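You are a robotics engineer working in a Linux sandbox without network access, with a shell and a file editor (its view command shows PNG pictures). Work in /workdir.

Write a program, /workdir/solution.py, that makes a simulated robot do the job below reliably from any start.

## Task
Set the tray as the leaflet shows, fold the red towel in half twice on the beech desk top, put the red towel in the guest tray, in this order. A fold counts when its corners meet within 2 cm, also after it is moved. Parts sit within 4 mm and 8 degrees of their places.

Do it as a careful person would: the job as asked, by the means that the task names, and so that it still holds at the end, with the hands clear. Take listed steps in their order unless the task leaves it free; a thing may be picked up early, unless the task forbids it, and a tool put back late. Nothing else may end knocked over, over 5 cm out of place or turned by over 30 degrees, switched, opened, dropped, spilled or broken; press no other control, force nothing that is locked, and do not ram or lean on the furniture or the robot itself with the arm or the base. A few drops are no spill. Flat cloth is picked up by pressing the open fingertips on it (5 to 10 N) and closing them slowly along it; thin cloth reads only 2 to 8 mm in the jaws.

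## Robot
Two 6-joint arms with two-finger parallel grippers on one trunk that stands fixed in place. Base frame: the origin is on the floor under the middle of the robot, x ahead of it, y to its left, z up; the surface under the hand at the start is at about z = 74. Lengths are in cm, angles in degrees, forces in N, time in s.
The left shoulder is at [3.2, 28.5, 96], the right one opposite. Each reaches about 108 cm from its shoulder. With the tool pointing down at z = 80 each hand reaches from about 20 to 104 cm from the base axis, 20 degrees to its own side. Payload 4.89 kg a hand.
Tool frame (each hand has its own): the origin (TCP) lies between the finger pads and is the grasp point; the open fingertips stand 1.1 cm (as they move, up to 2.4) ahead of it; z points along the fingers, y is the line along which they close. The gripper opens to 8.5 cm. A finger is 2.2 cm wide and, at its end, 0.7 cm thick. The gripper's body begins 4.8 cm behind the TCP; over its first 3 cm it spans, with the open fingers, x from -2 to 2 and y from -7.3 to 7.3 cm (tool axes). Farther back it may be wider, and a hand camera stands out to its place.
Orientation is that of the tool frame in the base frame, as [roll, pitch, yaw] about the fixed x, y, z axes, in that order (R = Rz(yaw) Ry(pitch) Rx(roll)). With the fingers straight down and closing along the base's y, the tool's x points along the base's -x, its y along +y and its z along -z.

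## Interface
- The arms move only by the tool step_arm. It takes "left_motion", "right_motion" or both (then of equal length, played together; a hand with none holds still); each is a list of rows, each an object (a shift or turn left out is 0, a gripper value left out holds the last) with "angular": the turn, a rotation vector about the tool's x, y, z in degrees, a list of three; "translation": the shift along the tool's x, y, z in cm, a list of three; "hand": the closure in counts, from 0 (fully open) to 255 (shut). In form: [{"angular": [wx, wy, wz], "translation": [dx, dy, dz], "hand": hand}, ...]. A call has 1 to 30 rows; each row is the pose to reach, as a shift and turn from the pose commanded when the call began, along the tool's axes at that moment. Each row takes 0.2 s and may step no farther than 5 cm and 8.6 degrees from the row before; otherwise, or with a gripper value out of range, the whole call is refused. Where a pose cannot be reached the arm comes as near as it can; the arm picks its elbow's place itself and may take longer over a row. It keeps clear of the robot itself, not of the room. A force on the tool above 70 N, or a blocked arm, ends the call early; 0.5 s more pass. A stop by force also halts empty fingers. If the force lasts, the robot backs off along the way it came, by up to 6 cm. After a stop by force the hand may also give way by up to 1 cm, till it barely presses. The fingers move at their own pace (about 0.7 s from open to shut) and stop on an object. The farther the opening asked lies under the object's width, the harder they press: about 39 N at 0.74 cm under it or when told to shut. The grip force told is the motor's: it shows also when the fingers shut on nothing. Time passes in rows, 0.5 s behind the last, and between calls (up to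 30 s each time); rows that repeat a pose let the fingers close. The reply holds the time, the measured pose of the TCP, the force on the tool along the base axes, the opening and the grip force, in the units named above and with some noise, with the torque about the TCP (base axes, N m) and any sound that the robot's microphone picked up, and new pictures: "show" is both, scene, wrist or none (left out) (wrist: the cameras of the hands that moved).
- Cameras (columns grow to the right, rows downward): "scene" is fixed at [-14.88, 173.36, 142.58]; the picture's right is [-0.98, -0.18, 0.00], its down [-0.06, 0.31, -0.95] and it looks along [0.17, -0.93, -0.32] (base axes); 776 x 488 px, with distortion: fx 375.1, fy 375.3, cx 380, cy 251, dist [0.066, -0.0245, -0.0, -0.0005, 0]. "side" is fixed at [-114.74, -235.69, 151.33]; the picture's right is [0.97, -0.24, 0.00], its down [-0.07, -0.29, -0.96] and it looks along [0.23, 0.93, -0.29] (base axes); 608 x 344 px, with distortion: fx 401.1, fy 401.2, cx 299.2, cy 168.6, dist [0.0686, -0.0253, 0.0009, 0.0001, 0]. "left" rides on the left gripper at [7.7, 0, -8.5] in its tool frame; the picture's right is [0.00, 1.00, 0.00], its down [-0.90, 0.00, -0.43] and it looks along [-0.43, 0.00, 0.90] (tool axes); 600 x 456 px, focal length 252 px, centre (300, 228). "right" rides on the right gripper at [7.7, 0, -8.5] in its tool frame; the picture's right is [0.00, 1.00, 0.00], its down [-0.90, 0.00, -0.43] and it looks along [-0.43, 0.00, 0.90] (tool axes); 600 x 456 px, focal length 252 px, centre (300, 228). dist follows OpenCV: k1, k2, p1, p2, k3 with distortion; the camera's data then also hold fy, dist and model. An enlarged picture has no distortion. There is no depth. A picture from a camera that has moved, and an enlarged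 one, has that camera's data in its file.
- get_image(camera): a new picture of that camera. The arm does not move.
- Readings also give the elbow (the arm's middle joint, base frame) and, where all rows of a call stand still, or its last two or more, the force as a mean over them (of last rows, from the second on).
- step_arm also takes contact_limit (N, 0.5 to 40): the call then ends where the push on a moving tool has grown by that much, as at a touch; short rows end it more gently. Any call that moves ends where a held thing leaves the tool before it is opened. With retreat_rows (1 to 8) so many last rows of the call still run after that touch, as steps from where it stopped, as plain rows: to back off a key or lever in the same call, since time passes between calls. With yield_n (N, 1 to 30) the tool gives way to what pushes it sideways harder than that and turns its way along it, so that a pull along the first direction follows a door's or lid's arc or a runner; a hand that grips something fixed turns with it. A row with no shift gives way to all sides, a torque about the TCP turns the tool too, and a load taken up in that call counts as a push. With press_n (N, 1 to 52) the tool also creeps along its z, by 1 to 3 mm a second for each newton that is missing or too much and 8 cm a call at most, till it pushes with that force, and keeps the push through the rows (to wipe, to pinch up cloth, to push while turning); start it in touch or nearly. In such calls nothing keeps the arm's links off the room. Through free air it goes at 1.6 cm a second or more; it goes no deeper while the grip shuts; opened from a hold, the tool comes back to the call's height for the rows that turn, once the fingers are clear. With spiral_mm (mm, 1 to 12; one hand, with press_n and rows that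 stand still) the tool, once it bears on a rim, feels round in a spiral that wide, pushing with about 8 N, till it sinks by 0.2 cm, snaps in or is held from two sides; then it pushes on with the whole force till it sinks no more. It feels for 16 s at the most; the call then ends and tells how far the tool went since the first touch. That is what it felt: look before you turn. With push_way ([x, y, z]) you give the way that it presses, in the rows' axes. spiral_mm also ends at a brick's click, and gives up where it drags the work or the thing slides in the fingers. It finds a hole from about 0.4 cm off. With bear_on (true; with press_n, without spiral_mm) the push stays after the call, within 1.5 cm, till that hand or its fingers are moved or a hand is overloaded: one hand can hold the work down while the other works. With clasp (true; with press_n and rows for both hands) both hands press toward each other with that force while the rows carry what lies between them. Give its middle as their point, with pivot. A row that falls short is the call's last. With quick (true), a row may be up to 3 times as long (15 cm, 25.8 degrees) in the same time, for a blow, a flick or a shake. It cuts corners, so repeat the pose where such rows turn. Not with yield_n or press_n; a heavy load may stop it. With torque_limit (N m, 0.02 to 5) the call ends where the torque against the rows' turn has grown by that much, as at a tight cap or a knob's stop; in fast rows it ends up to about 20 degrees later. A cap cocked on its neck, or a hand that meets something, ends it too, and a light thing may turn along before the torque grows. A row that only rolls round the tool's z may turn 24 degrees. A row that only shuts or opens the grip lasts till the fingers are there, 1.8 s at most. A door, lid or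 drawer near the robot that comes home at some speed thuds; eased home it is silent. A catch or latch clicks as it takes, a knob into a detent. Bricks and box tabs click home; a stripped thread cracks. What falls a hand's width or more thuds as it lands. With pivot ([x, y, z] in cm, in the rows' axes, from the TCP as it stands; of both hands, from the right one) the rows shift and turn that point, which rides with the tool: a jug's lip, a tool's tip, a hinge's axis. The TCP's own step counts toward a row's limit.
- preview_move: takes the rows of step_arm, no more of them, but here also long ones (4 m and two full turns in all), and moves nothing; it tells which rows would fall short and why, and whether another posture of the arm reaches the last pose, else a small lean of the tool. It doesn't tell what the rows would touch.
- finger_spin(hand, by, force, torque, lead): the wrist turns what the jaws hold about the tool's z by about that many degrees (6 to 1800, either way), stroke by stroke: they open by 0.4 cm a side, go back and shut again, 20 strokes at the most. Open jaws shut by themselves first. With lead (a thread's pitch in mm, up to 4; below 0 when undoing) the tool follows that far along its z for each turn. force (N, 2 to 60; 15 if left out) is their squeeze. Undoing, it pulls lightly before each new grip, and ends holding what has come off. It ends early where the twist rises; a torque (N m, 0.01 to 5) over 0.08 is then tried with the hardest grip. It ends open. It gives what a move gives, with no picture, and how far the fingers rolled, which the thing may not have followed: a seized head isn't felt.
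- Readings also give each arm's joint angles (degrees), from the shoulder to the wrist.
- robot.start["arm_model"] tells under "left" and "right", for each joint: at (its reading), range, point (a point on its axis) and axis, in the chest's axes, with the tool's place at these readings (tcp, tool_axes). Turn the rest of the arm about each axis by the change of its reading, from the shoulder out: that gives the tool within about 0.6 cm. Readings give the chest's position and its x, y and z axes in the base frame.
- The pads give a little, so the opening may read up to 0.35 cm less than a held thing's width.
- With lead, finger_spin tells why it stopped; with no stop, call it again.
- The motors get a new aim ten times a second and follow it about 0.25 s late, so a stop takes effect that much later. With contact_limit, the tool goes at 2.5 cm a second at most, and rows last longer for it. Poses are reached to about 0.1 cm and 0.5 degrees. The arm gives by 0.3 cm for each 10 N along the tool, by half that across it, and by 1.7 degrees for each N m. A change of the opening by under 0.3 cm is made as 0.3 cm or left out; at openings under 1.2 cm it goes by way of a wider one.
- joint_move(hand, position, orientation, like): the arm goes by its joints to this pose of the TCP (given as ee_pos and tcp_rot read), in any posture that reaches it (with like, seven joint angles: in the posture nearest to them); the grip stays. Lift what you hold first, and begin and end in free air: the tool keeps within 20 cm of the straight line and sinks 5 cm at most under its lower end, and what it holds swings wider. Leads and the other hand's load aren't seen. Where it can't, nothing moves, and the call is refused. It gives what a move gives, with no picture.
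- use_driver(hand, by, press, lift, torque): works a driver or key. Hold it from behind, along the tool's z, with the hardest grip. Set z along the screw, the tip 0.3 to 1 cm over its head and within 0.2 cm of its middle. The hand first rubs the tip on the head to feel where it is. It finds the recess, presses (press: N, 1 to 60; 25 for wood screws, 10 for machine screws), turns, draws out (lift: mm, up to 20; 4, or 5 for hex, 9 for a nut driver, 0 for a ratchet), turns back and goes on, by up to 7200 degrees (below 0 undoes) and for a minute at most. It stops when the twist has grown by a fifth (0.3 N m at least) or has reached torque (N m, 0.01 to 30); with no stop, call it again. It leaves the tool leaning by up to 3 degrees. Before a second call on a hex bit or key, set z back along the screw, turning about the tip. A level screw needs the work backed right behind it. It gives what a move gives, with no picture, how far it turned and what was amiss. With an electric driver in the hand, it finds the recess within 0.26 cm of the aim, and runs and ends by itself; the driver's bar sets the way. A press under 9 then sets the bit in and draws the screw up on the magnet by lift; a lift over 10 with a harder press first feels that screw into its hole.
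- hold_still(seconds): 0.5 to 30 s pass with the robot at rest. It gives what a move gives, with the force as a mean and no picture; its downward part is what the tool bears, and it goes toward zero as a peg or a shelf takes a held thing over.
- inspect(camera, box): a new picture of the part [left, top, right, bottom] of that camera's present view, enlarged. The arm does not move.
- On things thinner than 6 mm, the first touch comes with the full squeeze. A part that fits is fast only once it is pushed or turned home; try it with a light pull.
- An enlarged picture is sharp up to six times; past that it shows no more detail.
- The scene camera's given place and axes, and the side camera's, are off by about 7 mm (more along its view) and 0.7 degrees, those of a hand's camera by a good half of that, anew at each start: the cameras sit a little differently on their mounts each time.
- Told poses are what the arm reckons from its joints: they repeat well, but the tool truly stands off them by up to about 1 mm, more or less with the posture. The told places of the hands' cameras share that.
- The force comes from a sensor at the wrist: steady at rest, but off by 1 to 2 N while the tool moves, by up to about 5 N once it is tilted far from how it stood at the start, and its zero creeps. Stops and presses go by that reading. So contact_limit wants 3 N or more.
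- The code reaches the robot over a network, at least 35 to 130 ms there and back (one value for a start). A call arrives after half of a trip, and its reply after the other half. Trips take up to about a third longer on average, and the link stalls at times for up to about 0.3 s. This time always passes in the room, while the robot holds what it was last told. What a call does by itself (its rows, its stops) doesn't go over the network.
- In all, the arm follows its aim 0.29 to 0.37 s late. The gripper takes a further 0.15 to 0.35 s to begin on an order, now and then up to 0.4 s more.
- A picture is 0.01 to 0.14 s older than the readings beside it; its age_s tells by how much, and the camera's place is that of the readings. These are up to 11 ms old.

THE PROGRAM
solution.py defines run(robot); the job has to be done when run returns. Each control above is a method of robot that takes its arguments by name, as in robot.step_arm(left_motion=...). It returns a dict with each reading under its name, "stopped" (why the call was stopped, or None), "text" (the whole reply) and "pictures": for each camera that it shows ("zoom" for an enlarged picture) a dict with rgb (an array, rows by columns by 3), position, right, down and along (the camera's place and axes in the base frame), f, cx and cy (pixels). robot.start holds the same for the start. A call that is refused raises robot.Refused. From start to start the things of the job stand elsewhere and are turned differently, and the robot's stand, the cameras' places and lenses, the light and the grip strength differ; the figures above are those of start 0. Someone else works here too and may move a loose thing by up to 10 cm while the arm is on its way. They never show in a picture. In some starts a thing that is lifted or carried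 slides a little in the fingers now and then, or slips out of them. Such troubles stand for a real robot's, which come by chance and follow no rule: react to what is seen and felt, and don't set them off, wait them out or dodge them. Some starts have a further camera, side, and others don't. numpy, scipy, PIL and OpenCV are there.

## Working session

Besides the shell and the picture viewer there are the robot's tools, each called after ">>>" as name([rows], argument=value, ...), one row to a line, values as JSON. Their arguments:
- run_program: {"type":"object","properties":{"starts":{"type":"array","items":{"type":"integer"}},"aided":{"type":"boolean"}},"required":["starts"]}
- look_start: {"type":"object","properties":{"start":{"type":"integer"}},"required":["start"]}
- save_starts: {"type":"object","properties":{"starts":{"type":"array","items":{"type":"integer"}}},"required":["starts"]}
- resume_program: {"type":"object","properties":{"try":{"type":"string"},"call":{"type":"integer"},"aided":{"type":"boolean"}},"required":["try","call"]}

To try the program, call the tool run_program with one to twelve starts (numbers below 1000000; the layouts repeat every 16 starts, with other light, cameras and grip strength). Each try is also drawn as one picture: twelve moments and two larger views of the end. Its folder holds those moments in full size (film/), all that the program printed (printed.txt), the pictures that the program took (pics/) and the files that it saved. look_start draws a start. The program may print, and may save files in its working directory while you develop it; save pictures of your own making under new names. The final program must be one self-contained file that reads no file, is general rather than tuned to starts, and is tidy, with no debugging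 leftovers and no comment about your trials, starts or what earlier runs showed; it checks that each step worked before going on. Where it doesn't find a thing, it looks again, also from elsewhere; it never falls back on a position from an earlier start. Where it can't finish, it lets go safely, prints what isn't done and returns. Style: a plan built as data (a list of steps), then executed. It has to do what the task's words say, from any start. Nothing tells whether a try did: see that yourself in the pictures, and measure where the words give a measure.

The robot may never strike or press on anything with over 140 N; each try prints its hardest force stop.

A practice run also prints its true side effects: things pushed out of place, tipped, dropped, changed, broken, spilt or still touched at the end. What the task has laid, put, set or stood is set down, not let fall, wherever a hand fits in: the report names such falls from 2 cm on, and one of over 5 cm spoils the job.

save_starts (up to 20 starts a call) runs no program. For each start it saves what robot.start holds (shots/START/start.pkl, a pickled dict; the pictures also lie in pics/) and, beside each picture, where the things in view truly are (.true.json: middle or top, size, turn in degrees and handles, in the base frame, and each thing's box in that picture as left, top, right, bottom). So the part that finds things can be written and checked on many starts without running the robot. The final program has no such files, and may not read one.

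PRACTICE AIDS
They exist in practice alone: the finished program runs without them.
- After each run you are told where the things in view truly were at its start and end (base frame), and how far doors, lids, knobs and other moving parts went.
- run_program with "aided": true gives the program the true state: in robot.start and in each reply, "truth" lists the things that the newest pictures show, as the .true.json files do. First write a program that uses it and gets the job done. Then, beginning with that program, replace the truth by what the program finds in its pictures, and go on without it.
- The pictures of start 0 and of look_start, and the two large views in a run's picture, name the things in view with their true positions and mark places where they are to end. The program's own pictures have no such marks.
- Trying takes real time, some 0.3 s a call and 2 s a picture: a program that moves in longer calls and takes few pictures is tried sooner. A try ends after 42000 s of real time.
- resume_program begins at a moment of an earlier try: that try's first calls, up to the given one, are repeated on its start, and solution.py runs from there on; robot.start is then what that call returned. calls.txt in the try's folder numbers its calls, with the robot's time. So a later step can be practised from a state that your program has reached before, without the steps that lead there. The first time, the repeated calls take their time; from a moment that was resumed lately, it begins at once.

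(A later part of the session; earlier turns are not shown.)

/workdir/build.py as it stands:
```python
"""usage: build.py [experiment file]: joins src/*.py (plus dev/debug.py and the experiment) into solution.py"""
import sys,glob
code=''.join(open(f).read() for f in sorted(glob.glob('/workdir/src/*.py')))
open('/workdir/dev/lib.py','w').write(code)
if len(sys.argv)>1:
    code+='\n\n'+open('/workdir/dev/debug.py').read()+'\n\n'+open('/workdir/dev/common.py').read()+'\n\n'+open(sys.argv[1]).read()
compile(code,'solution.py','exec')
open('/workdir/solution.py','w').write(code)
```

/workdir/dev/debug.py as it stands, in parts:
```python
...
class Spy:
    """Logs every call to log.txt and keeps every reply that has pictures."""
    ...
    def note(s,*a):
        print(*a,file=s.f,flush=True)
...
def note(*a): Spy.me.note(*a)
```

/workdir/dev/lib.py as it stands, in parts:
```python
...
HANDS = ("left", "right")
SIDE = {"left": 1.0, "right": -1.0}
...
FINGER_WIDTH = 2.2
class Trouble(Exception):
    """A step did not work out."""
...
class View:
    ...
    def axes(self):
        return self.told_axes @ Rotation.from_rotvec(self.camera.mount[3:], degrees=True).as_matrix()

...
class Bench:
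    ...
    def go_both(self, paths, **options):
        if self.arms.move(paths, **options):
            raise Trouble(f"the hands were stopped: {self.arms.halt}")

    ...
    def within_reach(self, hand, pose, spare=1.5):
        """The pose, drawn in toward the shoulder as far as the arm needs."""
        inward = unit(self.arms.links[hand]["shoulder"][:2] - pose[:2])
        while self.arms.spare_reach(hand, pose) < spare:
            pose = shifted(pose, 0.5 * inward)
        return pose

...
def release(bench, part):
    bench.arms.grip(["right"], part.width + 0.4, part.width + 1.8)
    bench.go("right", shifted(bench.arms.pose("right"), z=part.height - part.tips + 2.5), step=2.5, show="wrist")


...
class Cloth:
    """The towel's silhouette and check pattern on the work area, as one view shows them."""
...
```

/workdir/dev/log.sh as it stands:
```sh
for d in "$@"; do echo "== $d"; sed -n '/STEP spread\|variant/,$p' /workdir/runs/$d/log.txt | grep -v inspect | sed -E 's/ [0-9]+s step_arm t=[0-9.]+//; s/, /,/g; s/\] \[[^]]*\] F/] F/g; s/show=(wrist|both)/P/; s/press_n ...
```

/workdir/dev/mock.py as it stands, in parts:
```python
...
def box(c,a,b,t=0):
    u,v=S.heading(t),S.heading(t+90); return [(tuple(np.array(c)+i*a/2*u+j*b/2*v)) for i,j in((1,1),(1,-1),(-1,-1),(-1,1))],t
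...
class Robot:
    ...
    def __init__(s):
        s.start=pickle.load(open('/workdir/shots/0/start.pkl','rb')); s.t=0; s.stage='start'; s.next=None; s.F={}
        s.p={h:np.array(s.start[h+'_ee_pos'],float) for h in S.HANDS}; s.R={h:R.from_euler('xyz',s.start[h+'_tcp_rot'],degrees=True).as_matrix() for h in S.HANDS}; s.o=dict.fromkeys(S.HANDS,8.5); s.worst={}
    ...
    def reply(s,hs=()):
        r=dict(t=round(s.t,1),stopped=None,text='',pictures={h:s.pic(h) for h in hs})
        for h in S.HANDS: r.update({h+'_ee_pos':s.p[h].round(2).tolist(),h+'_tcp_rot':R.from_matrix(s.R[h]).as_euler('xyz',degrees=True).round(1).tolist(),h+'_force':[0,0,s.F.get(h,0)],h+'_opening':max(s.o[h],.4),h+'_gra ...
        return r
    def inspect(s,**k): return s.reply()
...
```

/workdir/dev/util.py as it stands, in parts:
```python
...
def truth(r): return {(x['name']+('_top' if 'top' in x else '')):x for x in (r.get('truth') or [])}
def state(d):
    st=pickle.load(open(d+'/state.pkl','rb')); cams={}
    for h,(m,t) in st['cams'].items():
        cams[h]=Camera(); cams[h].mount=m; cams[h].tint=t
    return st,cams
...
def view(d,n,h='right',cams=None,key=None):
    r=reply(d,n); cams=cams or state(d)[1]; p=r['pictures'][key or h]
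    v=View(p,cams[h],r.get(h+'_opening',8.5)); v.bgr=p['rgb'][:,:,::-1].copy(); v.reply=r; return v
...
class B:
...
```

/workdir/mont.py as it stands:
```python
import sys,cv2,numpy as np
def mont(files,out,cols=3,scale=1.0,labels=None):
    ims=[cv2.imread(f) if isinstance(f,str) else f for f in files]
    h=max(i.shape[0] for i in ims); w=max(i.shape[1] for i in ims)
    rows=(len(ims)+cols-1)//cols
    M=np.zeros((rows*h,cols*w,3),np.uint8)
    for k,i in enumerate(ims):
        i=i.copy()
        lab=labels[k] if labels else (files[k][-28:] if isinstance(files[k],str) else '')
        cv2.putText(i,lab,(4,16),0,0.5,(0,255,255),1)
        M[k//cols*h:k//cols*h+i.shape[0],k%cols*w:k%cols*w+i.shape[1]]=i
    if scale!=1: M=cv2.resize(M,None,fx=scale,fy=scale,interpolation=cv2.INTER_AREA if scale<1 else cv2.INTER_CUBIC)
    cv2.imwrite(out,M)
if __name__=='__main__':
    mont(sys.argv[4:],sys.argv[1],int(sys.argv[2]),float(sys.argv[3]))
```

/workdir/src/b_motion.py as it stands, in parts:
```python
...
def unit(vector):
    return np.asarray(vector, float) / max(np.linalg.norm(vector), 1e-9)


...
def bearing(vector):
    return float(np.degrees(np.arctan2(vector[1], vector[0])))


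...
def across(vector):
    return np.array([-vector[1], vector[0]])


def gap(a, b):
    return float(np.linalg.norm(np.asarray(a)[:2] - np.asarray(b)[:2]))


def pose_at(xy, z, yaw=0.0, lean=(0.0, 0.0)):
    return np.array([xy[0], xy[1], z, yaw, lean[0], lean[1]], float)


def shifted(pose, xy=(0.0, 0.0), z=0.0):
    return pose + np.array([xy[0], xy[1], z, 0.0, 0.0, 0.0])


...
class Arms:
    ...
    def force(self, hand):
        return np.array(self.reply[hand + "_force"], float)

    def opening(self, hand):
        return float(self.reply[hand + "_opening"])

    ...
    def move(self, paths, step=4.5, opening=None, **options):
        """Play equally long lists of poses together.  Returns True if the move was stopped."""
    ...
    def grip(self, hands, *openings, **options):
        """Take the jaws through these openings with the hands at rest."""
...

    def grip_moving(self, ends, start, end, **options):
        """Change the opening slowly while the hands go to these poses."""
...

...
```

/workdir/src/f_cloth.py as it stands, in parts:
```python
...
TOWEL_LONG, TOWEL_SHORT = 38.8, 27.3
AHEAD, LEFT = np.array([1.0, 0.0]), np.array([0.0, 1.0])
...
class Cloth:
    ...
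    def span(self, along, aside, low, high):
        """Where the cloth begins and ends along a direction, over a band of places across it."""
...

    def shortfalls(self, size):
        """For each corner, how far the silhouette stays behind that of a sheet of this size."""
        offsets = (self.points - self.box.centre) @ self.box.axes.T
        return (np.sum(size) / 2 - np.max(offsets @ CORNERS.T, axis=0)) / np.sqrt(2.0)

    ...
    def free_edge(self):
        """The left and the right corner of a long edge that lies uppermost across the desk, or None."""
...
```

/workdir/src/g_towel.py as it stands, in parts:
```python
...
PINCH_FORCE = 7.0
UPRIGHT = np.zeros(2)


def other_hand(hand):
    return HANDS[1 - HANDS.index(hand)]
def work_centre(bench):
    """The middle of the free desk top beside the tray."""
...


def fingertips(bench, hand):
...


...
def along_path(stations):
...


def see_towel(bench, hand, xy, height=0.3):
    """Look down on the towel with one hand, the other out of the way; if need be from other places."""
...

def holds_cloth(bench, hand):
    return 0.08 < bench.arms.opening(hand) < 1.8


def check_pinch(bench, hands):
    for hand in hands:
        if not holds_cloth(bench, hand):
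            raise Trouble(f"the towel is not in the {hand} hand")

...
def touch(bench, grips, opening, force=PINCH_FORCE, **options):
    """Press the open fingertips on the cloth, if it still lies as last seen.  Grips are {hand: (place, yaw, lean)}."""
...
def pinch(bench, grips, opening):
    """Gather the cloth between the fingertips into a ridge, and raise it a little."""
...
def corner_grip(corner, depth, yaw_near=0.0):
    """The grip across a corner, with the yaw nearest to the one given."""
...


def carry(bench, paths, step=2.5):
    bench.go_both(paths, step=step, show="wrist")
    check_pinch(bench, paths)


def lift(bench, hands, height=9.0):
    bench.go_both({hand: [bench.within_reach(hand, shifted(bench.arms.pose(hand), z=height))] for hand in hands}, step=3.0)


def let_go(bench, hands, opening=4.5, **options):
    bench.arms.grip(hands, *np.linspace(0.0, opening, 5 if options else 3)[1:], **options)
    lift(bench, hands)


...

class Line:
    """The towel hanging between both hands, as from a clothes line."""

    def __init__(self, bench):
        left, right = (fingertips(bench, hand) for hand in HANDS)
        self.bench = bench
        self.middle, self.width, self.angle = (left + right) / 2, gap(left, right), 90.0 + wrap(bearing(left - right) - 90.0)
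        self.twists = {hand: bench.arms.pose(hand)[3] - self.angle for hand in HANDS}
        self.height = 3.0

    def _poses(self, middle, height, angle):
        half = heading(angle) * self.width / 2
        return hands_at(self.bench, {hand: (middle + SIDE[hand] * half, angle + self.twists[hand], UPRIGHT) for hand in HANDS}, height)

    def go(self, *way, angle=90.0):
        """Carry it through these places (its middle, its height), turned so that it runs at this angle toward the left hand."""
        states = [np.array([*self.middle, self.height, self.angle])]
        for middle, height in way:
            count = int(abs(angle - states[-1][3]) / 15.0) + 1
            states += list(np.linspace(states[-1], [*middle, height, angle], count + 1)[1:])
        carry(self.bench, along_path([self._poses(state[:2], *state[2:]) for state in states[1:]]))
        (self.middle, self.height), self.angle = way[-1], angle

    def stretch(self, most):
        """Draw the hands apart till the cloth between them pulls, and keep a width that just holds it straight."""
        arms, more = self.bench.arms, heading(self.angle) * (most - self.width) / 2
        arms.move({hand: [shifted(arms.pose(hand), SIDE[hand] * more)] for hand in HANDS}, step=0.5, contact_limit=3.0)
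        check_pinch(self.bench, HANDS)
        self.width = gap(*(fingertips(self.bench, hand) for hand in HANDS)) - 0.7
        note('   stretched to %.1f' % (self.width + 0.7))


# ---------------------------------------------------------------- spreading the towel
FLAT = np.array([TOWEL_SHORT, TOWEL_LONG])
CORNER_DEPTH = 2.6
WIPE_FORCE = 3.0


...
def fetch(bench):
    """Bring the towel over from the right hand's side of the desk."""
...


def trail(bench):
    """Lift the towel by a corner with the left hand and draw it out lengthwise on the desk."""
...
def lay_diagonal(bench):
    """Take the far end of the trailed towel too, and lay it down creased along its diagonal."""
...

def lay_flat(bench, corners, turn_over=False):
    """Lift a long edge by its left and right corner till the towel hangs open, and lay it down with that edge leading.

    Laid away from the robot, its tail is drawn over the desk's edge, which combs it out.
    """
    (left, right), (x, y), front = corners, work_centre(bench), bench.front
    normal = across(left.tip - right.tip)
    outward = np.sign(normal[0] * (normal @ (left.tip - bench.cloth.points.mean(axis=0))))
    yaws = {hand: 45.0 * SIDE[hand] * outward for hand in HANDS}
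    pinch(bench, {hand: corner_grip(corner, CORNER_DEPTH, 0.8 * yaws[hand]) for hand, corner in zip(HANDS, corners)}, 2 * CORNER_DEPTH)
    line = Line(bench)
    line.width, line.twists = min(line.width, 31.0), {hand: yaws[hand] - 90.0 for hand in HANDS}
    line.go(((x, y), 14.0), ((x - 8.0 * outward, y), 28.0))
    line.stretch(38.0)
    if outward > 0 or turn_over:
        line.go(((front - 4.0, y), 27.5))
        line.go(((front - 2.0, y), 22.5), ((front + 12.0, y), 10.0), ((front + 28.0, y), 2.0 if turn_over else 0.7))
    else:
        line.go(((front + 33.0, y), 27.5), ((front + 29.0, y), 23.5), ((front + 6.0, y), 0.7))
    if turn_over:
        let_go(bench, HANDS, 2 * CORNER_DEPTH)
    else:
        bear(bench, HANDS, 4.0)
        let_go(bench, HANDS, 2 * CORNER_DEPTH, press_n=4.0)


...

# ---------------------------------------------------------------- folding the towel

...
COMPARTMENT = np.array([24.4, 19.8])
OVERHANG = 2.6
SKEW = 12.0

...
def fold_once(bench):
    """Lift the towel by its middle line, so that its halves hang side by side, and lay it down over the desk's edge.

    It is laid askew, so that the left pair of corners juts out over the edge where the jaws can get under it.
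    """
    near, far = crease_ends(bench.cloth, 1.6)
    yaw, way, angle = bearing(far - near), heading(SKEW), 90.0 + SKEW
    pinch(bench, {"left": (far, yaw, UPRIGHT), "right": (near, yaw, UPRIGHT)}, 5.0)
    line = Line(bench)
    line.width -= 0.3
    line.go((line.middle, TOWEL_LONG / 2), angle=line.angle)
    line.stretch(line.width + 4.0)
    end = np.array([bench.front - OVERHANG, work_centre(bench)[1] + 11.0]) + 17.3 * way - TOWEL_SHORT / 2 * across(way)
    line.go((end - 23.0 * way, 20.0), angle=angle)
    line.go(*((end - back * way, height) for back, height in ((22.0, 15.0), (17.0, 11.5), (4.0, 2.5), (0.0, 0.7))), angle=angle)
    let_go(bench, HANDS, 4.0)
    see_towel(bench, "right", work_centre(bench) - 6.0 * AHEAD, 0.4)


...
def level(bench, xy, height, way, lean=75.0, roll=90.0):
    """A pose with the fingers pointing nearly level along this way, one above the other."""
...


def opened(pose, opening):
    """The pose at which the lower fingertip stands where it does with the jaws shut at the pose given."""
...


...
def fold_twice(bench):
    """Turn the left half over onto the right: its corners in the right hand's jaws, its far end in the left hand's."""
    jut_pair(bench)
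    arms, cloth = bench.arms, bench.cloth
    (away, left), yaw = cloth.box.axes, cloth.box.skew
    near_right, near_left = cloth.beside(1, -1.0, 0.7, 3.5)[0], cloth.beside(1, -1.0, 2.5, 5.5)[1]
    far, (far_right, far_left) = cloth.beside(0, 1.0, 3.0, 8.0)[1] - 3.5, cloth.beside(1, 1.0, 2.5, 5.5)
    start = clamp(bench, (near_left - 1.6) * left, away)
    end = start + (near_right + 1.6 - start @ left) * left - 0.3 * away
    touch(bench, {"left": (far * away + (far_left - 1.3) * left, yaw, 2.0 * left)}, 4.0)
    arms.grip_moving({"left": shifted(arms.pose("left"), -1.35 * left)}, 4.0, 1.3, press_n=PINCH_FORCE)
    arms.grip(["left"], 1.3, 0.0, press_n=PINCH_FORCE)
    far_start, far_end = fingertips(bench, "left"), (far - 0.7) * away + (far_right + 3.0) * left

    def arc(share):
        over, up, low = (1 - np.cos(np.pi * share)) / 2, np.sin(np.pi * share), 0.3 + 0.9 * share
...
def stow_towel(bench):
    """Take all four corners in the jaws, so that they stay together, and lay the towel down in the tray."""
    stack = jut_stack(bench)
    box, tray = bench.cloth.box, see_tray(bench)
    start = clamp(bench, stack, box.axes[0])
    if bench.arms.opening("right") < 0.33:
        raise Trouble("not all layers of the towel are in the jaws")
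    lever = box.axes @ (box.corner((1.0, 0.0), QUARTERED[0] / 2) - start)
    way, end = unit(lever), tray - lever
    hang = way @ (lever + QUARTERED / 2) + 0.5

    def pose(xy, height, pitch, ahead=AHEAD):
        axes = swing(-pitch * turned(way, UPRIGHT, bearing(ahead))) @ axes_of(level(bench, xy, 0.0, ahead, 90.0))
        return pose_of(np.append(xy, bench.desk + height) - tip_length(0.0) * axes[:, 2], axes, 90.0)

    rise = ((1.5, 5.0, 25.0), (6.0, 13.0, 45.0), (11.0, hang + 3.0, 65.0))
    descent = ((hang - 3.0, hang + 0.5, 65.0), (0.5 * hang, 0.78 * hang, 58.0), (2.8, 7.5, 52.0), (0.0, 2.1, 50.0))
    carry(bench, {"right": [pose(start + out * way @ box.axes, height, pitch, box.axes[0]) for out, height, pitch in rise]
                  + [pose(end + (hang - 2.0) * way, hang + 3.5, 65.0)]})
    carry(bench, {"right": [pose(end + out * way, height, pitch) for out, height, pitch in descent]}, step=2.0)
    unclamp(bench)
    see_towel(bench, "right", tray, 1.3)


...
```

View /workdir/view/a.png

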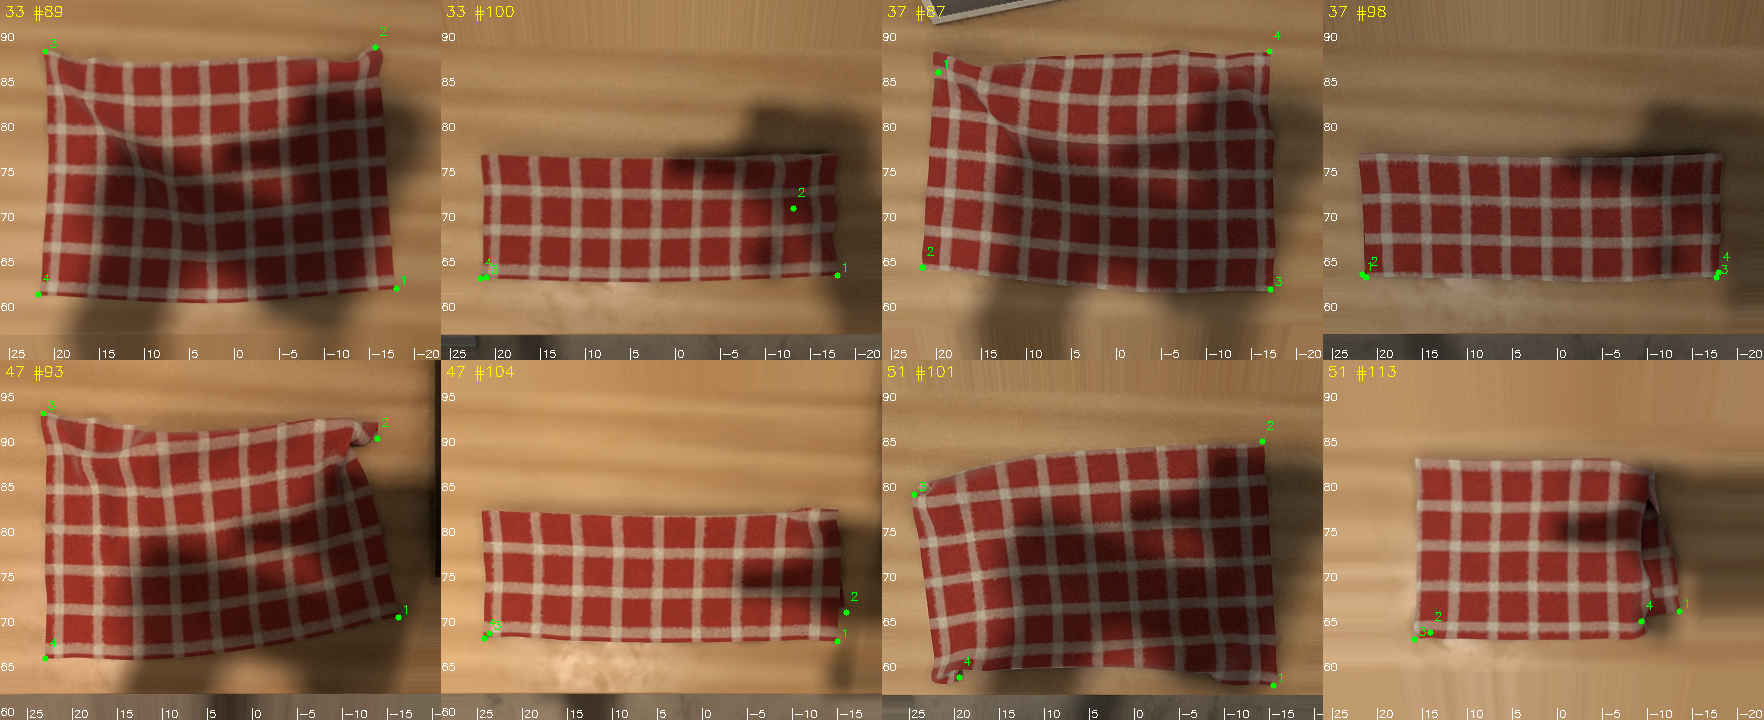

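```bash
cd /workdir && cp -r src dev/old/src_ctx4
python - <<'EOF'
import re
p='/workdir/src/g_towel.py'; s=open(p).read()
a=s.index('def lay_flat('); b=s.index('# ---------------------------------------------------------------- folding the towel')
new='''def comb(line, reach, height):
    """Lay the hanging towel down away from the robot.  Its tail is drawn over the desk's edge, which leaves it flat."""
    (_, y), front = work_centre(line.bench), line.bench.front
    line.go(((front - 5.0, y), 28.0))
    line.go(((front - 3.0, y), 22.5), ((front + 12.0, y), 10.0), ((front + reach, y), height))


def lay_flat(bench, corners):
    """Lift a long edge by its left and right corner till the towel hangs open, and lay it down with that edge leading."""
    (left, right), (x, y) = corners, work_centre(bench)
    normal = across(left.tip - right.tip)
    outward = np.sign(normal[0] * (normal @ (left.tip - bench.cloth.points.mean(axis=0))))
    yaws = {hand: 45.0 * SIDE[hand] * outward for hand in HANDS}
    pinch(bench, {hand: corner_grip(corner, CORNER_DEPTH, 0.8 * yaws[hand]) for hand, corner in zip(HANDS, corners)}, 2 * CORNER_DEPTH)
    line = Line(bench)
    line.width, line.twists = min(line.width, 31.0), {hand: yaws[hand] - 90.0 for hand in HANDS}
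    line.go(((x, y), 14.0), ((x - 8.0 * outward, y), 28.0))
    line.stretch(38.0)
    comb(line, 27.0, 1.0)
    let_go(bench, HANDS, 2 * CORNER_DEPTH)


def lies_open(bench):
    """Whether the towel lies spread out with a straight long edge toward the robot."""
    cloth = bench.cloth
    if cloth.share < 0.62:
        return False
    left, right = cloth.near_corners()
    middle, along = (left + right) / 2, unit(left - right)
    bow = cloth.span(-across(along), along, middle @ along - 6.0, middle @ along + 6.0)[0] + middle @ across(along)
    ahead, aside = middle - (bench.front, work_centre(bench)[1])
    note('   open? share %.2f' % cloth.share, left.round(1), right.round(1), 'length %.1f bow %.1f' % (gap(left, right), bow), round(cloth.box.skew, 1))
    return (abs(gap(left, right) - TOWEL_LONG) < 2.5 and abs(bow) < 3.0 and abs(bearing(along) - 90.0) < 15.0
            and abs(cloth.box.skew) < 15.0 and -1.0 < ahead < 14.0 and abs(aside) < 8.0)


def spread_towel(bench):
    """Open the towel out, each time from the edge that lies best."""
    lays = 0
    see_towel(bench, "left", bench.cloth.box.centre if bench.cloth else work_centre(bench) + 18.0 * LEFT)
    for _ in range(7):
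        if lies_open(bench):
            return
        corners = lays < 2 and bench.cloth.free_edge()
        lays = lays + 1 if corners else 0
        if corners:
            lay_flat(bench, corners)
        elif bench.cloth.box.centre[1] < work_centre(bench)[1] - 18.0:
            fetch(bench)
        else:
            trail(bench)
            lay_diagonal(bench)
        see_towel(bench, "left", work_centre(bench), 0.2)


def jut_edge(bench):
    """Press on the towel behind its near corners and push these out over the desk's edge.  Returns where they are then."""
    corners = dict(zip(HANDS, bench.cloth.near_corners()))
    edge = corners["left"] - corners["right"]
    yaw, half = bearing(edge) - 90.0, np.linalg.norm(edge) / 2 + 0.1
    ends = {hand: np.array([bench.front - OVERHANG, work_centre(bench)[1] + SIDE[hand] * half]) for hand in HANDS}
    inset = {hand: np.array([4.7, -3.4 * SIDE[hand]]) for hand in HANDS}
    touch(bench, {hand: (turned(corners[hand] + inset[hand], corners[hand], yaw), yaw, UPRIGHT) for hand in HANDS}, 4.0)
    bench.go_both({hand: [pose_at(ends[hand] + inset[hand], bench.arms.pose(hand)[2])] for hand in HANDS}, step=1.0, press_n=6.0, show="wrist")
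    lift(bench, HANDS)
    return ends


def turn_over(bench):
    """Take the near corners flat in the jaws, which leaves no crease in them, and lay the towel down by them."""
    arms, (_, y) = bench.arms, work_centre(bench)
    grips = clamp(bench, {hand: corner - 1.5 * SIDE[hand] * LEFT for hand, corner in jut_edge(bench).items()}, AHEAD, 1)
    bench.go_both({hand: [level(bench, grips[hand] + out * AHEAD, height, AHEAD, lean, ROLL[hand])
                          for out, height, lean in ((1.5, 5.0, 65.0), (6.0, 15.0, 40.0), (8.0, 28.0, 10.0))] for hand in HANDS}, step=2.5, show="wrist")
    line = Line(bench, thinnest=-1.0, lean=10.0 * AHEAD)
    line.height, line.width = 28.0, line.width - 0.5
    if not line.stretch(line.width + 5.0):
        raise Trouble("the towel is not in both hands")
    comb(line, 27.5, 0.4)
    arms.grip_moving({hand: shifted(arms.pose(hand), 1.25 * AHEAD, 0.2) for hand in HANDS}, 0.9, 2.5, show="wrist")
    bench.go_both({hand: [bench.within_reach(hand, shifted(arms.pose(hand), 2.2 * AHEAD, z)) for z in (0.0, 8.0)] for hand in HANDS}, step=1.5, show="wrist")
    see_towel(bench, "left", work_centre(bench), 0.2)


def lies_flat(bench):
    cloth = bench.cloth
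    note('   flat? share %.2f' % cloth.share, cloth.box.size.round(1), 'short', cloth.shortfalls(FLAT).round(1))
    return lies_open(bench) and cloth.shortfalls(FLAT).max() < 1.2


def smooth_towel(bench):
    """Turn the towel over till no corner is turned in any more."""
    for _ in range(3):
        turn_over(bench)
        if lies_flat(bench) or not lies_open(bench):
            return


'''
s=s[:a]+new+s[b:]
s=s.replace('WIPE_FORCE = 3.0\n','')
# move turned/level/opened/clamp/unclamp up
def cut(name):
    global s
    m=re.search(r'^def %s\(.*?(?=^def |^# ---|^class )'%name,s,re.S|re.M); s=s[:m.start()]+s[m.end():]; return m.group(0)
turned=cut('turned'); level=cut('level'); opened=cut('opened'); cut('clamp'); unclamp=cut('unclamp')
clamp='''def clamp(bench, places, way, layers):
    """Take the layers that jut out over the desk's edge at these places {hand: place} flat between the jaws.  Returns where."""
    arms = bench.arms

    def before_edge(xy, distance):
        return xy + way * (bench.front - distance - FINGER_WIDTH / 2 * abs(way[1]) - xy[0]) / way[0]

    def poses(distance, height, opening, lean=75.0):
        return {hand: opened(level(bench, before_edge(xy, distance), height, way, lean, ROLL[hand]), opening) for hand, xy in places.items()}

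    bench.go_both(along_path([poses(8.0, 15.0, 5.5, 50.0), poses(6.4, -2.1, 5.5)]), opening=5.5)
    bench.go_both(along_path([poses(0.45, -2.1, 5.5)]), step=2.0, show="wrist")
    bench.go_both(along_path([poses(0.8, -0.4, 5.5)]), step=0.7, show="wrist")
    arms.grip_moving(poses(0.5, -0.2, 1.3), 5.5, 1.3)
    arms.grip(list(places), 1.3, 0.0, show="wrist")
    note('   clamped', [arms.opening(hand) for hand in places])
    for hand in places:
        if not 0.14 * layers - 0.2 < arms.opening(hand) < 1.8 or np.linalg.norm(arms.force(hand)) > 10.0:
            raise Trouble("the jaws did not close on all layers of the towel, or not on them alone")
    return {hand: before_edge(xy, 0.5) for hand, xy in places.items()}


'''
s=s.replace('class Line:',level+opened+clamp+unclamp+'class Line:')
s=s.replace("UPRIGHT = np.zeros(2)\n","UPRIGHT = np.zeros(2)\nROLL = {\"left\": -90.0, \"right\": 90.0}\nOVERHANG = 2.6\n")
s=s.replace("OVERHANG = 2.6\nSKEW","SKEW")
s=s.replace('start = clamp(bench, (near_left - 1.6) * left, away)','start = clamp(bench, {"right": (near_left - 1.6) * left}, away, 2)["right"]')
s=s.replace('''    start = clamp(bench, stack, box.axes[0])
    if bench.arms.opening("right") < 0.33:
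        raise Trouble("not all layers of the towel are in the jaws")
''','''    start = clamp(bench, {"right": stack}, box.axes[0], 4)["right"]
''')
s=s.replace('''def lift(bench, hands, height=9.0):
    bench.go_both({hand: [bench.within_reach(hand, shifted(bench.arms.pose(hand), z=height))] for hand in hands}, step=3.0)
''','''def lift(bench, hands, height=9.0):
    """Raise the open hands.  The robot may stop once for each, where the cloth comes off its fingertips."""
    paths = {hand: [bench.within_reach(hand, shifted(bench.arms.pose(hand), z=height))] for hand in hands}
    if all(bench.arms.move(paths, step=3.0) for _ in hands):
        bench.go_both(paths, step=3.0)
''')
s=s.replace('''def holds_cloth(bench, hand):
    return 0.08 < bench.arms.opening(hand) < 1.8


def check_pinch(bench, hands):
    for hand in hands:
        if not holds_cloth(bench, hand):
''','''def holds_cloth(bench, hand, thinnest=0.08):
    return thinnest < bench.arms.opening(hand) < 1.8


def check_pinch(bench, hands, thinnest=0.08):
    for hand in hands:
        if not holds_cloth(bench, hand, thinnest):
''')
s=s.replace('''def carry(bench, paths, step=2.5):
    bench.go_both(paths, step=step, show="wrist")
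    check_pinch(bench, paths)
''','''def carry(bench, paths, step=2.5, thinnest=0.08):
    bench.go_both(paths, step=step, show="wrist")
    check_pinch(bench, paths, thinnest)
''')
s=s.replace('''    def __init__(self, bench):
        left, right = (fingertips(bench, hand) for hand in HANDS)
        self.bench = bench
''','''    def __init__(self, bench, thinnest=0.08, lean=UPRIGHT):
        left, right = (fingertips(bench, hand) for hand in HANDS)
        self.bench, self.thinnest, self.lean = bench, thinnest, lean
''')
s=s.replace("angle + self.twists[hand], UPRIGHT) for hand","angle + self.twists[hand], self.lean) for hand")
s=s.replace("for state in states[1:]]))\n","for state in states[1:]]), thinnest=self.thinnest)\n")
s=s.replace('''        """Draw the hands apart till the cloth between them pulls, and keep a width that just holds it straight."""''','''        """Draw the hands apart till the cloth pulls, and keep a width that just holds it straight.  Returns whether it did pull."""''')
s=s.replace('''        arms.move({hand: [shifted(arms.pose(hand), SIDE[hand] * more)] for hand in HANDS}, step=0.5, contact_limit=3.0)
        check_pinch(self.bench, HANDS)
''','''        taut = arms.move({hand: [shifted(arms.pose(hand), SIDE[hand] * more)] for hand in HANDS}, step=0.5, contact_limit=3.0)
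        check_pinch(self.bench, HANDS, self.thinnest)
''')
s=s.replace('''        note('   stretched to %.1f' % (self.width + 0.7))
''','''        note('   stretched to %.1f' % (self.width + 0.7))
        return taut
''')
s=s.replace('''def let_go(bench, hands, opening=4.5, **options):
    bench.arms.grip(hands, *np.linspace(0.0, opening, 5 if options else 3)[1:], **options)
''','''def let_go(bench, hands, opening=4.5):
    bench.arms.grip(hands, opening / 2, opening)
''')
s=s.replace('''    line.go((end - 23.0 * way, 20.0), angle=angle)
    line.go(*((end - back * way, height) for back, height in ((22.0, 15.0), (17.0, 11.5), (4.0, 2.5), (0.0, 0.7))), angle=angle)
''','''    line.go((end - 27.0 * way, 21.0), angle=angle)
    line.go(*((end - back * way, height) for back, height in ((26.0, 13.5), (19.0, 11.0), (4.0, 2.5), (0.0, 0.7))), angle=angle)
''')
open(p,'w').write(s)
p='/workdir/src/b_motion.py'; s=open(p).read()
s=s.replace('def pose_at(',turned+'def pose_at(',1); open(p,'w').write(s)
p='/workdir/src/f_cloth.py'; s=open(p).read()
s=s.replace('''    def shortfalls(self, size):''','''    def near_corners(self):
        """The left and the right end of the edge that is nearest to the robot."""
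        tips = [self.points[np.argmax(self.points @ (-1.0, SIDE[hand]))] for hand in HANDS]
        away, corners = -across(unit(tips[0] - tips[1])), []
        for hand, tip in zip(HANDS, tips):
            outward = SIDE[hand] * across(away)
            near = self.span(away, outward, tip @ outward - 3.0, tip @ outward - 0.5)[0]
            corners.append(near * away + self.span(outward, away, near + 0.5, near + 3.0)[1] * outward)
        return corners

    def shortfalls(self, size):''')
open(p,'w').write(s)
EOF
cat > dev/e_all.py <<'EOF'
SETBACKS=2
_run=run
def run(robot): _run(Spy(robot))
EOF
python build.py dev/e_all.py && cat dev/mock.py
```

```text
"""kinematic mock: flat synthetic pictures, checks rows and reach"""
import sys,os,pickle,numpy as np,cv2
from scipy.spatial.transform import Rotation as R
FRONT=float(sys.argv[1]); TY=float(sys.argv[2])
os.makedirs('/tmp/m_start%s'%sys.argv[3],exist_ok=True); os.chdir('/tmp/m_start%s'%sys.argv[3]); open('log.txt','w')
sys.path.insert(0,'/workdir'); import solution as S
K=8; xs=np.arange(30,130,1/K); ys=np.arange(-90,90,1/K); X,Y=np.meshgrid(xs,ys,indexing='ij')
def draw(polys):
    im=np.zeros(X.shape+(3,),np.uint8); im[:]=(190,140,85); im[X<FRONT]=(90,88,85); im[(abs(X-FRONT-22.3)<18.5)&(abs(Y-TY)<10.5)]=(45,45,45)
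    for P,ang in polys:
        m=np.zeros(X.shape,np.uint8); cv2.fillPoly(m,[np.int32([((p[1]+90)*K,(p[0]-30)*K) for p in P])],1)
        c,s=np.cos(np.radians(ang)),np.sin(np.radians(ang)); w=((X*c+Y*s)%4.4<1)|((Y*c-X*s)%4.4<1)
        im[(m>0)&~w]=(150,40,32); im[(m>0)&w]=(175,125,105)
    return im
def box(c,a,b,t=0):
    u,v=S.heading(t),S.heading(t+90); return [(tuple(np.array(c)+i*a/2*u+j*b/2*v)) for i,j in((1,1),(1,-1),(-1,-1),(-1,1))],t
F=FRONT; Yc=max(TY+36.5,6); OV=float(sys.argv[4]) if len(sys.argv)>4 else 2.6
u,v=S.heading(12),S.heading(102); c1=np.array([F-OV,Yc+11])+9.45*u-13.65*v
IM={k:draw(s) for k,s in dict(start=[([(F+32,36),(F+14,42),(F+8,18),(F+18,14)],20)],
 trail=[([(F+17,Yc+27),(F+8,Yc+2),(F+16,Yc-16),(F+26,Yc+4)],30)],
 diag=[([(F+8,Yc+23.7),(F+8,Yc-23.7),(F+30.3,Yc-8)],-35),([(F+8,Yc+23.7),(F+8,Yc-23.7),(F+30.3,Yc+8)],35)],
 flat=[box((F+17,Yc),27.3,38.8)], half=[box(c1,18.9,27.3,12)], half2=[box(c1+(OV-2.6)*S.AHEAD,18.9,27.3,12)], quart=[box(c1-7*v,18.9,13.1,12)], jut=[box((F+6.7,c1[1]-6),18.9,13.1,-2)], tray=[box((F+16.7,TY),18.9,13.1)]).items()}
def after(name,stage,before=False):
    f=getattr(S,name)
    def g(*a,**k):
        st=stage() if callable(stage) else stage
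        if before: rob.next=st
        r=f(*a,**k)
        if not before: rob.stage=st
        return r
    setattr(S,name,g)
after('trail','trail'); after('lay_diagonal','diag'); after('lay_flat','flat'); after('fold_once','half',1); after('slide',lambda:'half2' if rob.stage=='half' else 'jut',1)
after('unclamp',lambda:'quart' if rob.stage[:4]=='half' else 'tray')
_see=S.see_towel
def see(*a,**k):
    if rob.next: rob.stage,rob.next=rob.next,None
    return _see(*a,**k)
S.see_towel=see
class Robot:
    Refused=ValueError
    def __init__(s):
        s.start=pickle.load(open('/workdir/shots/0/start.pkl','rb')); s.t=0; s.stage='start'; s.next=None; s.F={}
        s.p={h:np.array(s.start[h+'_ee_pos'],float) for h in S.HANDS}; s.R={h:R.from_euler('xyz',s.start[h+'_tcp_rot'],degrees=True).as_matrix() for h in S.HANDS}; s.o=dict.fromkeys(S.HANDS,8.5); s.worst={}
    def pic(s,h):
        A=s.R[h]; eye=s.p[h]+A@[7.7,0,-8.5]; ax=[A@np.array(v) for v in([0,1,0],[-.903,0,-.43],[-.43,0,.903])]
        u,v=np.meshgrid((np.arange(600)-299.5)/252,(np.arange(456)-227.5)/252); d=u[...,None]*ax[0]+v[...,None]*ax[1]+ax[2]
        P=eye+d*((74-eye[2])/np.minimum(d[...,2:],-.01))
        return dict(rgb=cv2.remap(IM[s.stage],np.float32((P[...,1]+90)*K),np.float32((P[...,0]-30)*K),1,borderMode=cv2.BORDER_REPLICATE),position=eye,right=ax[0],down=ax[1],along=ax[2],f=252,cx=300,cy=228)
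    def reply(s,hs=()):
        r=dict(t=round(s.t,1),stopped=None,text='',pictures={h:s.pic(h) for h in hs})
        for h in S.HANDS: r.update({h+'_ee_pos':s.p[h].round(2).tolist(),h+'_tcp_rot':R.from_matrix(s.R[h]).as_euler('xyz',degrees=True).round(1).tolist(),h+'_force':[0,0,s.F.get(h,0)],h+'_opening':max(s.o[h],.4),h+'_grasp_force':0})
        return r
    def inspect(s,**k): return s.reply()
    def get_image(s,camera): return s.reply([camera])
    def step_arm(s,show=None,**k):
        hs=[h for h in S.HANDS if h+'_motion' in k]; adv=False
        for h in hs:
            rows=k[h+'_motion']; assert 1<=len(rows)<=30; p0,R0=s.p[h],s.R[h]; was=s.o[h]
            for r in rows:
                p=p0+R0@r['translation']; A=R0@R.from_rotvec(r['angular'],degrees=True).as_matrix()
                assert np.linalg.norm(p-s.p[h])<5 and np.degrees(R.from_matrix(s.R[h].T@A).magnitude())<8.6,(p-s.p[h])
                s.p[h],s.R[h]=p,A
                if 'hand' in r: s.o[h]=8.5*(1-r['hand']/255)
                lean=S.unit(A[:2,2])*np.degrees(np.arccos(min(1,-A[2,2]))); yaw=S.bearing((S.swing(lean).T@A@S.TOOL_DOWN)[:,0])
                sp=s.arms.spare_reach(h,S.pose_at(p,p[2],yaw,lean))
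                if sp<0.4 or abs(yaw)>140: print('  !!',h,p.round(1),round(yaw),lean.round(),round(sp,1),'stage',s.stage)
            s.F[h]=k.get('press_n',0)
            if 'press_n' in k: s.p[h][2]=74+S.tip_length(s.o[h])
            adv|=was<.5 and s.o[h]>2
        d=np.linalg.norm(s.p['left']-s.p['right'])
        if d<15: print('  close',round(d,1),s.p['left'].round(),s.p['right'].round(),s.stage)
        s.t+=.2*len(rows)+.7
        return s.reply(hs if show else ())
rob=Robot(); spy=S.Spy(rob); b=S.Bench(spy); rob.arms=b.arms; b.overview(); b.front=FRONT
b.places={x:np.array([FRONT+34.8,TY+(-4.5 if x not in(S.POT,S.SMALL_RING) else 4.9),74.5]) for x in S.PARTS+S.RINGS}
for st in S.PLAN[5:]:
    S.note('STEP',st.name); getattr(S,st.action.__name__)(b); print(st.name,st.holds(b),round(rob.t))
S.free_hands(b)
```

```bash
cd /workdir && python - <<'EOF'
p='dev/mock.py'; s=open(p).read()
s=s.replace("rows=k[h+'_motion']; assert 1<=len(rows)<=30;","rows=k[h+'_motion'][:2 if 'contact_limit' in k else 99]; assert 1<=len(rows)<=30;")
s=s.replace("        return s.reply(hs if show else ())","        return dict(s.reply(hs if show else ()),stopped='touch' if 'contact_limit' in k else None)")
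open(p,'w').write(s)
EOF
python dev/mock.py 57.3 -40 1; python dev/mock.py 62.3 -30.5 1; sed -n '/STEP smooth/,/STEP fold it in half$/p' /tmp/m_start1/log.txt | sed -E 's/ [0-9]+s step_arm t=[0-9.]+//; s/, /,/g; s/ F\[[^]]*\]//g; s/show=(wrist|both)/P/; s/press_n=/p/' | cut -c1-190
cat > dev/t20.py <<'EOF'
from util import *
for d in sorted(glob.glob('/workdir/runs/032_start*')):
    log=open(d+'/log.txt').read(); b=B(d); b.front=state(d)[0]['front']; last=None
    for n,h in re.findall(r'^#(\d+) .*inspect.* camera=(\w+)',log,re.M):
        v=view(d,int(n)-1,h); t=truth(v.reply).get('red towel')
        if not t or t['own_corners']==last: continue
        last=t['own_corners']; b.cloth=Cloth(b,v,0.2)
        if b.cloth.share<0.6: continue
        out=[]; lib.note=lambda *a:out.append(' '.join(map(str,a)))
        C=np.array(last)[:,:2]; nc=b.cloth.near_corners(); e=[C[np.argmin(np.linalg.norm(C-c,axis=1))]-c for c in nc]
        print(d[-2:],n,lies_open(b),out[0][8:],'err',np.round(e,1).tolist())
EOF
cd dev && python t20.py
```

```text
spread the towel out True 76
smooth its corners True 114
fold it in half True 141
fold it in half again True 184
lay it in the tray True 226
spread the towel out True 76
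smooth its corners True 114
fold it in half True 141
fold it in half again True 184
lay it in the tray True 225
STEP smooth its corners
#35 | l12 [70.43,21.85,77.15] [180.0,-0.0,-180.0] o4.00 | r12 [70.45,-10.09,77.15] [180.0,-0.0,180.0] o4.00 P
   touch left [70.4 21.8] changed 0.01
   touch right [ 70.4 -10.1] changed 0.02
#36 | l4 [70.43,21.85,76.24] [180.0,-0.0,-180.0] o4.00 | r4 [70.45,-10.09,76.24] [180.0,-0.0,180.0] o4.00 p7.0
#37 | l8 [64.4,22.07,76.24] [180.0,-0.0,-180.0] o4.00 | r8 [64.4,-10.07,76.24] [180.0,-0.0,180.0] o4.00 p6.0 P
#38 | l5 [64.41,22.07,85.24] [180.0,-0.0,-180.0] o4.00 | r5 [64.4,-10.07,85.24] [180.0,-0.0,180.0] o4.00 
#39 | l19 [54.65,23.97,75.34] [105.0,-0.0,90.0] o5.50 | r19 [54.65,-11.97,75.34] [-105.0,0.0,-90.0] o5.50 
#40 | l4 [60.6,23.97,75.27] [105.0,-0.0,90.0] o5.50 | r4 [60.6,-11.98,75.27] [-105.0,0.0,-90.0] o5.50 P
#41 | l4 [60.25,23.97,76.93] [105.0,-0.0,90.0] o5.50 | r4 [60.25,-11.97,76.92] [-105.0,0.0,-90.0] o5.50 P
#42 | l10 [59.62,23.97,75.16] [105.0,-0.0,90.0] o1.30 | r10 [59.62,-11.98,75.16] [-105.0,0.0,-90.0] o1.30 
#43 | l2 [59.62,23.97,75.16] [105.0,-0.0,90.0] o0.40 | r2 [59.62,-11.98,75.16] [-105.0,0.0,-90.0] o0.40 P
   clamped [0.4,0.4]
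#44 | l14 [69.39,23.98,104.47] [170.0,-0.0,90.0] o0.40 | r14 [69.39,-11.98,104.47] [-170.0,0.0,-90.0] o0.40 P
#45 | l6 [69.39,24.81,104.47] [170.0,-0.0,90.0] o0.40 | r6 [69.39,-12.82,104.47] [-170.0,0.0,-90.0] o0.40 contact_limit=3.0 STOP touch
   stretched to 37.6
#46 | l7 [56.88,24.46,104.42] [170.0,-0.0,90.0] o0.40 | r7 [56.87,-12.45,104.42] [-170.0,0.0,-90.0] o0.40 P
#47 | l19 [89.36,24.49,76.79] [170.0,-0.0,90.0] o0.40 | r19 [89.36,-12.48,76.8] [-170.0,0.0,-90.0] o0.40 P
#48 | l4 [90.61,24.49,76.99] [170.0,-0.0,90.0] o2.50 | r4 [90.61,-12.48,77.0] [-170.0,0.0,-90.0] o2.50 P
#49 | l8 [92.81,24.49,84.99] [170.0,-0.0,90.0] o2.50 | r8 [92.81,-12.48,85.0] [-170.0,0.0,-90.0] o2.50 P
#50 | l14 [77.98,6.65,112.0] [180.0,-0.0,-180.0] o8.50 | r14 [61.98,-41.99,102.01] [180.0,-0.0,180.0] o8.50 P
#51 4s inspect t=114.0 camera=left box=[153,44,436,260]
   flat? share 1.00 [27.  38.8] short [0.1 0.1 0.3 0.3]
   open? share 1.00 [65.8 25.2] [ 65.8 -13.5] length 38.8 bow 0.0 0.0
   flat? share 1.00 [27.  38.8] short [0.1 0.1 0.3 0.3]
   open? share 1.00 [65.8 25.2] [ 65.8 -13.5] length 38.8 bow 0.0 0.0
STEP fold it in half
48 100 True  share 0.81 [67.3 24.6] [ 61.7 -13.6] length 38.5 bow -1.5 -3.0 err [[0.5, 0.0], [0.2, -0.6]]
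48 138 True  share 0.64 [63.9 26.3] [ 61.9 -13.2] length 39.6 bow -0.4 -1.6 err [[4.3, -1.2], [7.1, 0.7]]
48 166 True  share 0.81 [63.7 25.7] [ 65.1 -13.1] length 38.8 bow -1.0 0.3 err [[0.3, 0.3], [-0.1, -0.0]]
48 184 False  share 0.76 [68.6 31. ] [63.7 -4.5] length 35.8 bow 0.9 -9.9 err [[-0.1, 0.0], [-0.4, 0.4]]
48 199 True  share 0.79 [64.5 25.9] [ 66.2 -12.6] length 38.6 bow -1.7 -0.6 err [[0.3, 0.2], [0.1, -0.3]]
48 211 True  share 0.84 [61.5 25.1] [ 62.7 -12. ] length 37.1 bow 0.3 -1.4 err [[-0.3, 0.2], [-1.1, 1.6]]
49 94 True  share 0.95 [61.2 25.2] [ 61.8 -13.5] length 38.8 bow -1.2 0.8 err [[0.2, 0.4], [0.0, -0.3]]Traceback (most recent call last):
  File "/workdir/dev/t20.py", line 11, in <module>
    print(d[-2:],n,lies_open(b),out[0][8:],'err',np.round(e,1).tolist())
                                ~~~^^^
IndexError: list index out of range
```

```bash
cd /workdir/dev && sed -i 's/share<0.6:/share<0.62:/' t20.py && python t20.py | tail -n +8 | cut -c1-130
```

```text
49 149 True  share 0.90 [61.5 23.2] [ 61.5 -15.5] length 38.7 bow -1.5 3.5 err [[1.3, -0.8], [0.6, 0.2]]
49 167 False  share 0.89 [54.  31.1] [54.5 -6.8] length 37.9 bow 0.0 0.4 err [[1.3, -0.6], [0.9, 0.7]]
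49 184 True  share 0.96 [62.  26.7] [ 59.2 -11.7] length 38.5 bow -0.6 -2.1 err [[-1.0, -0.7], [0.1, -0.0]]
49 202 True  share 0.90 [59.7 27.8] [58.5 -8.8] length 36.6 bow 1.6 -2.4 err [[-0.3, 0.3], [-0.4, 0.3]]
50 102 False  share 0.72 [70.9 21.9] [61.7 -8.4] length 31.6 bow -1.0 -12.2 err [[7.0, -5.2], [0.1, -0.3]]
50 138 True  share 0.74 [69.2 25.6] [ 65.2 -13.6] length 39.3 bow -0.7 -5.0 err [[0.3, -0.4], [0.5, 0.4]]
50 152 True  share 0.87 [61.5 24.5] [ 60.9 -13.5] length 38.0 bow 1.5 -0.7 err [[-0.3, -1.0], [0.1, 0.6]]
50 170 False  share 0.96 [54.6 30.7] [56.5 -7.9] length 38.6 bow -0.9 3.3 err [[0.6, -0.5], [1.4, 0.4]]
50 187 True  share 0.88 [62.5 25.2] [ 63.3 -14. ] length 39.3 bow -1.1 -0.2 err [[0.4, 0.1], [0.2, 0.5]]
50 245 True  share 0.89 [62.6 23.4] [ 65.1 -15.6] length 39.1 bow -1.5 3.0 err [[0.6, -0.2], [-0.0, -0.1]]
50 261 True  share 0.89 [54.8 32. ] [58.6 -5.9] length 38.2 bow -2.1 6.7 err [[2.5, -1.3], [0.0, -0.1]]
50 278 True  share 0.93 [62.2 25. ] [ 63.4 -13.8] length 38.8 bow -1.7 0.8 err [[0.8, -0.1], [-0.0, -0.3]]
51 89 True  share 0.92 [63.8 25.1] [ 61.6 -14.4] length 39.6 bow -1.0 -0.4 err [[0.4, -0.2], [0.5, 0.1]]
51 107 True  share 0.92 [60.7 25.2] [ 61.  -11.8] length 37.0 bow 1.1 -0.0 err [[-0.3, 0.4], [-0.2, 0.2]]
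51 125 True  share 0.91 [60.  24.7] [ 61.3 -11.8] length 36.5 bow 1.0 2.1 err [[-0.3, 0.4], [-0.2, 0.0]]
51 143 True  share 0.90 [59.8 24.7] [ 61.6 -11.9] length 36.6 bow 0.9 2.9 err [[-0.3, 0.5], [-0.2, -0.0]]
54 97 True  share 0.97 [66.3 24.4] [ 66.  -14.7] length 39.1 bow -0.7 1.0 err [[0.1, -0.0], [0.2, 0.2]]
63 110 True  share 0.91 [67.8 25.5] [ 66.7 -13.2] length 38.8 bow -1.5 -0.3 err [[0.1, 0.7], [0.2, -0.2]]
63 130 False  share 0.97 [60.5 34.2] [59.4 -5.2] length 39.4 bow -0.6 -0.6 err [[-0.1, 0.4], [1.1, 1.1]]
63 143 False  share 0.95 [59.8 34. ] [58.8 -4.2] length 38.2 bow -0.5 -0.5 err [[0.4, 0.1], [0.5, 1.1]]
63 157 True  share 0.94 [66.1 25.3] [ 65.2 -13.7] length 39.0 bow -0.8 -1.1 err [[0.2, 0.4], [0.1, -0.2]]
63 176 True  share 0.89 [64.8 24.8] [ 65. -12.] length 36.8 bow 1.1 -0.3 err [[-0.3, 0.6], [-0.4, 0.0]]
```

```bash
cd /workdir && sed -i 's/-1.0 < ahead < 14.0 and abs(aside) < 8.0/-3.0 < ahead < 14.0 and abs(aside) < 12.0/' src/g_towel.py && python build.py dev/e_all.py
```

```text
(no output)
```

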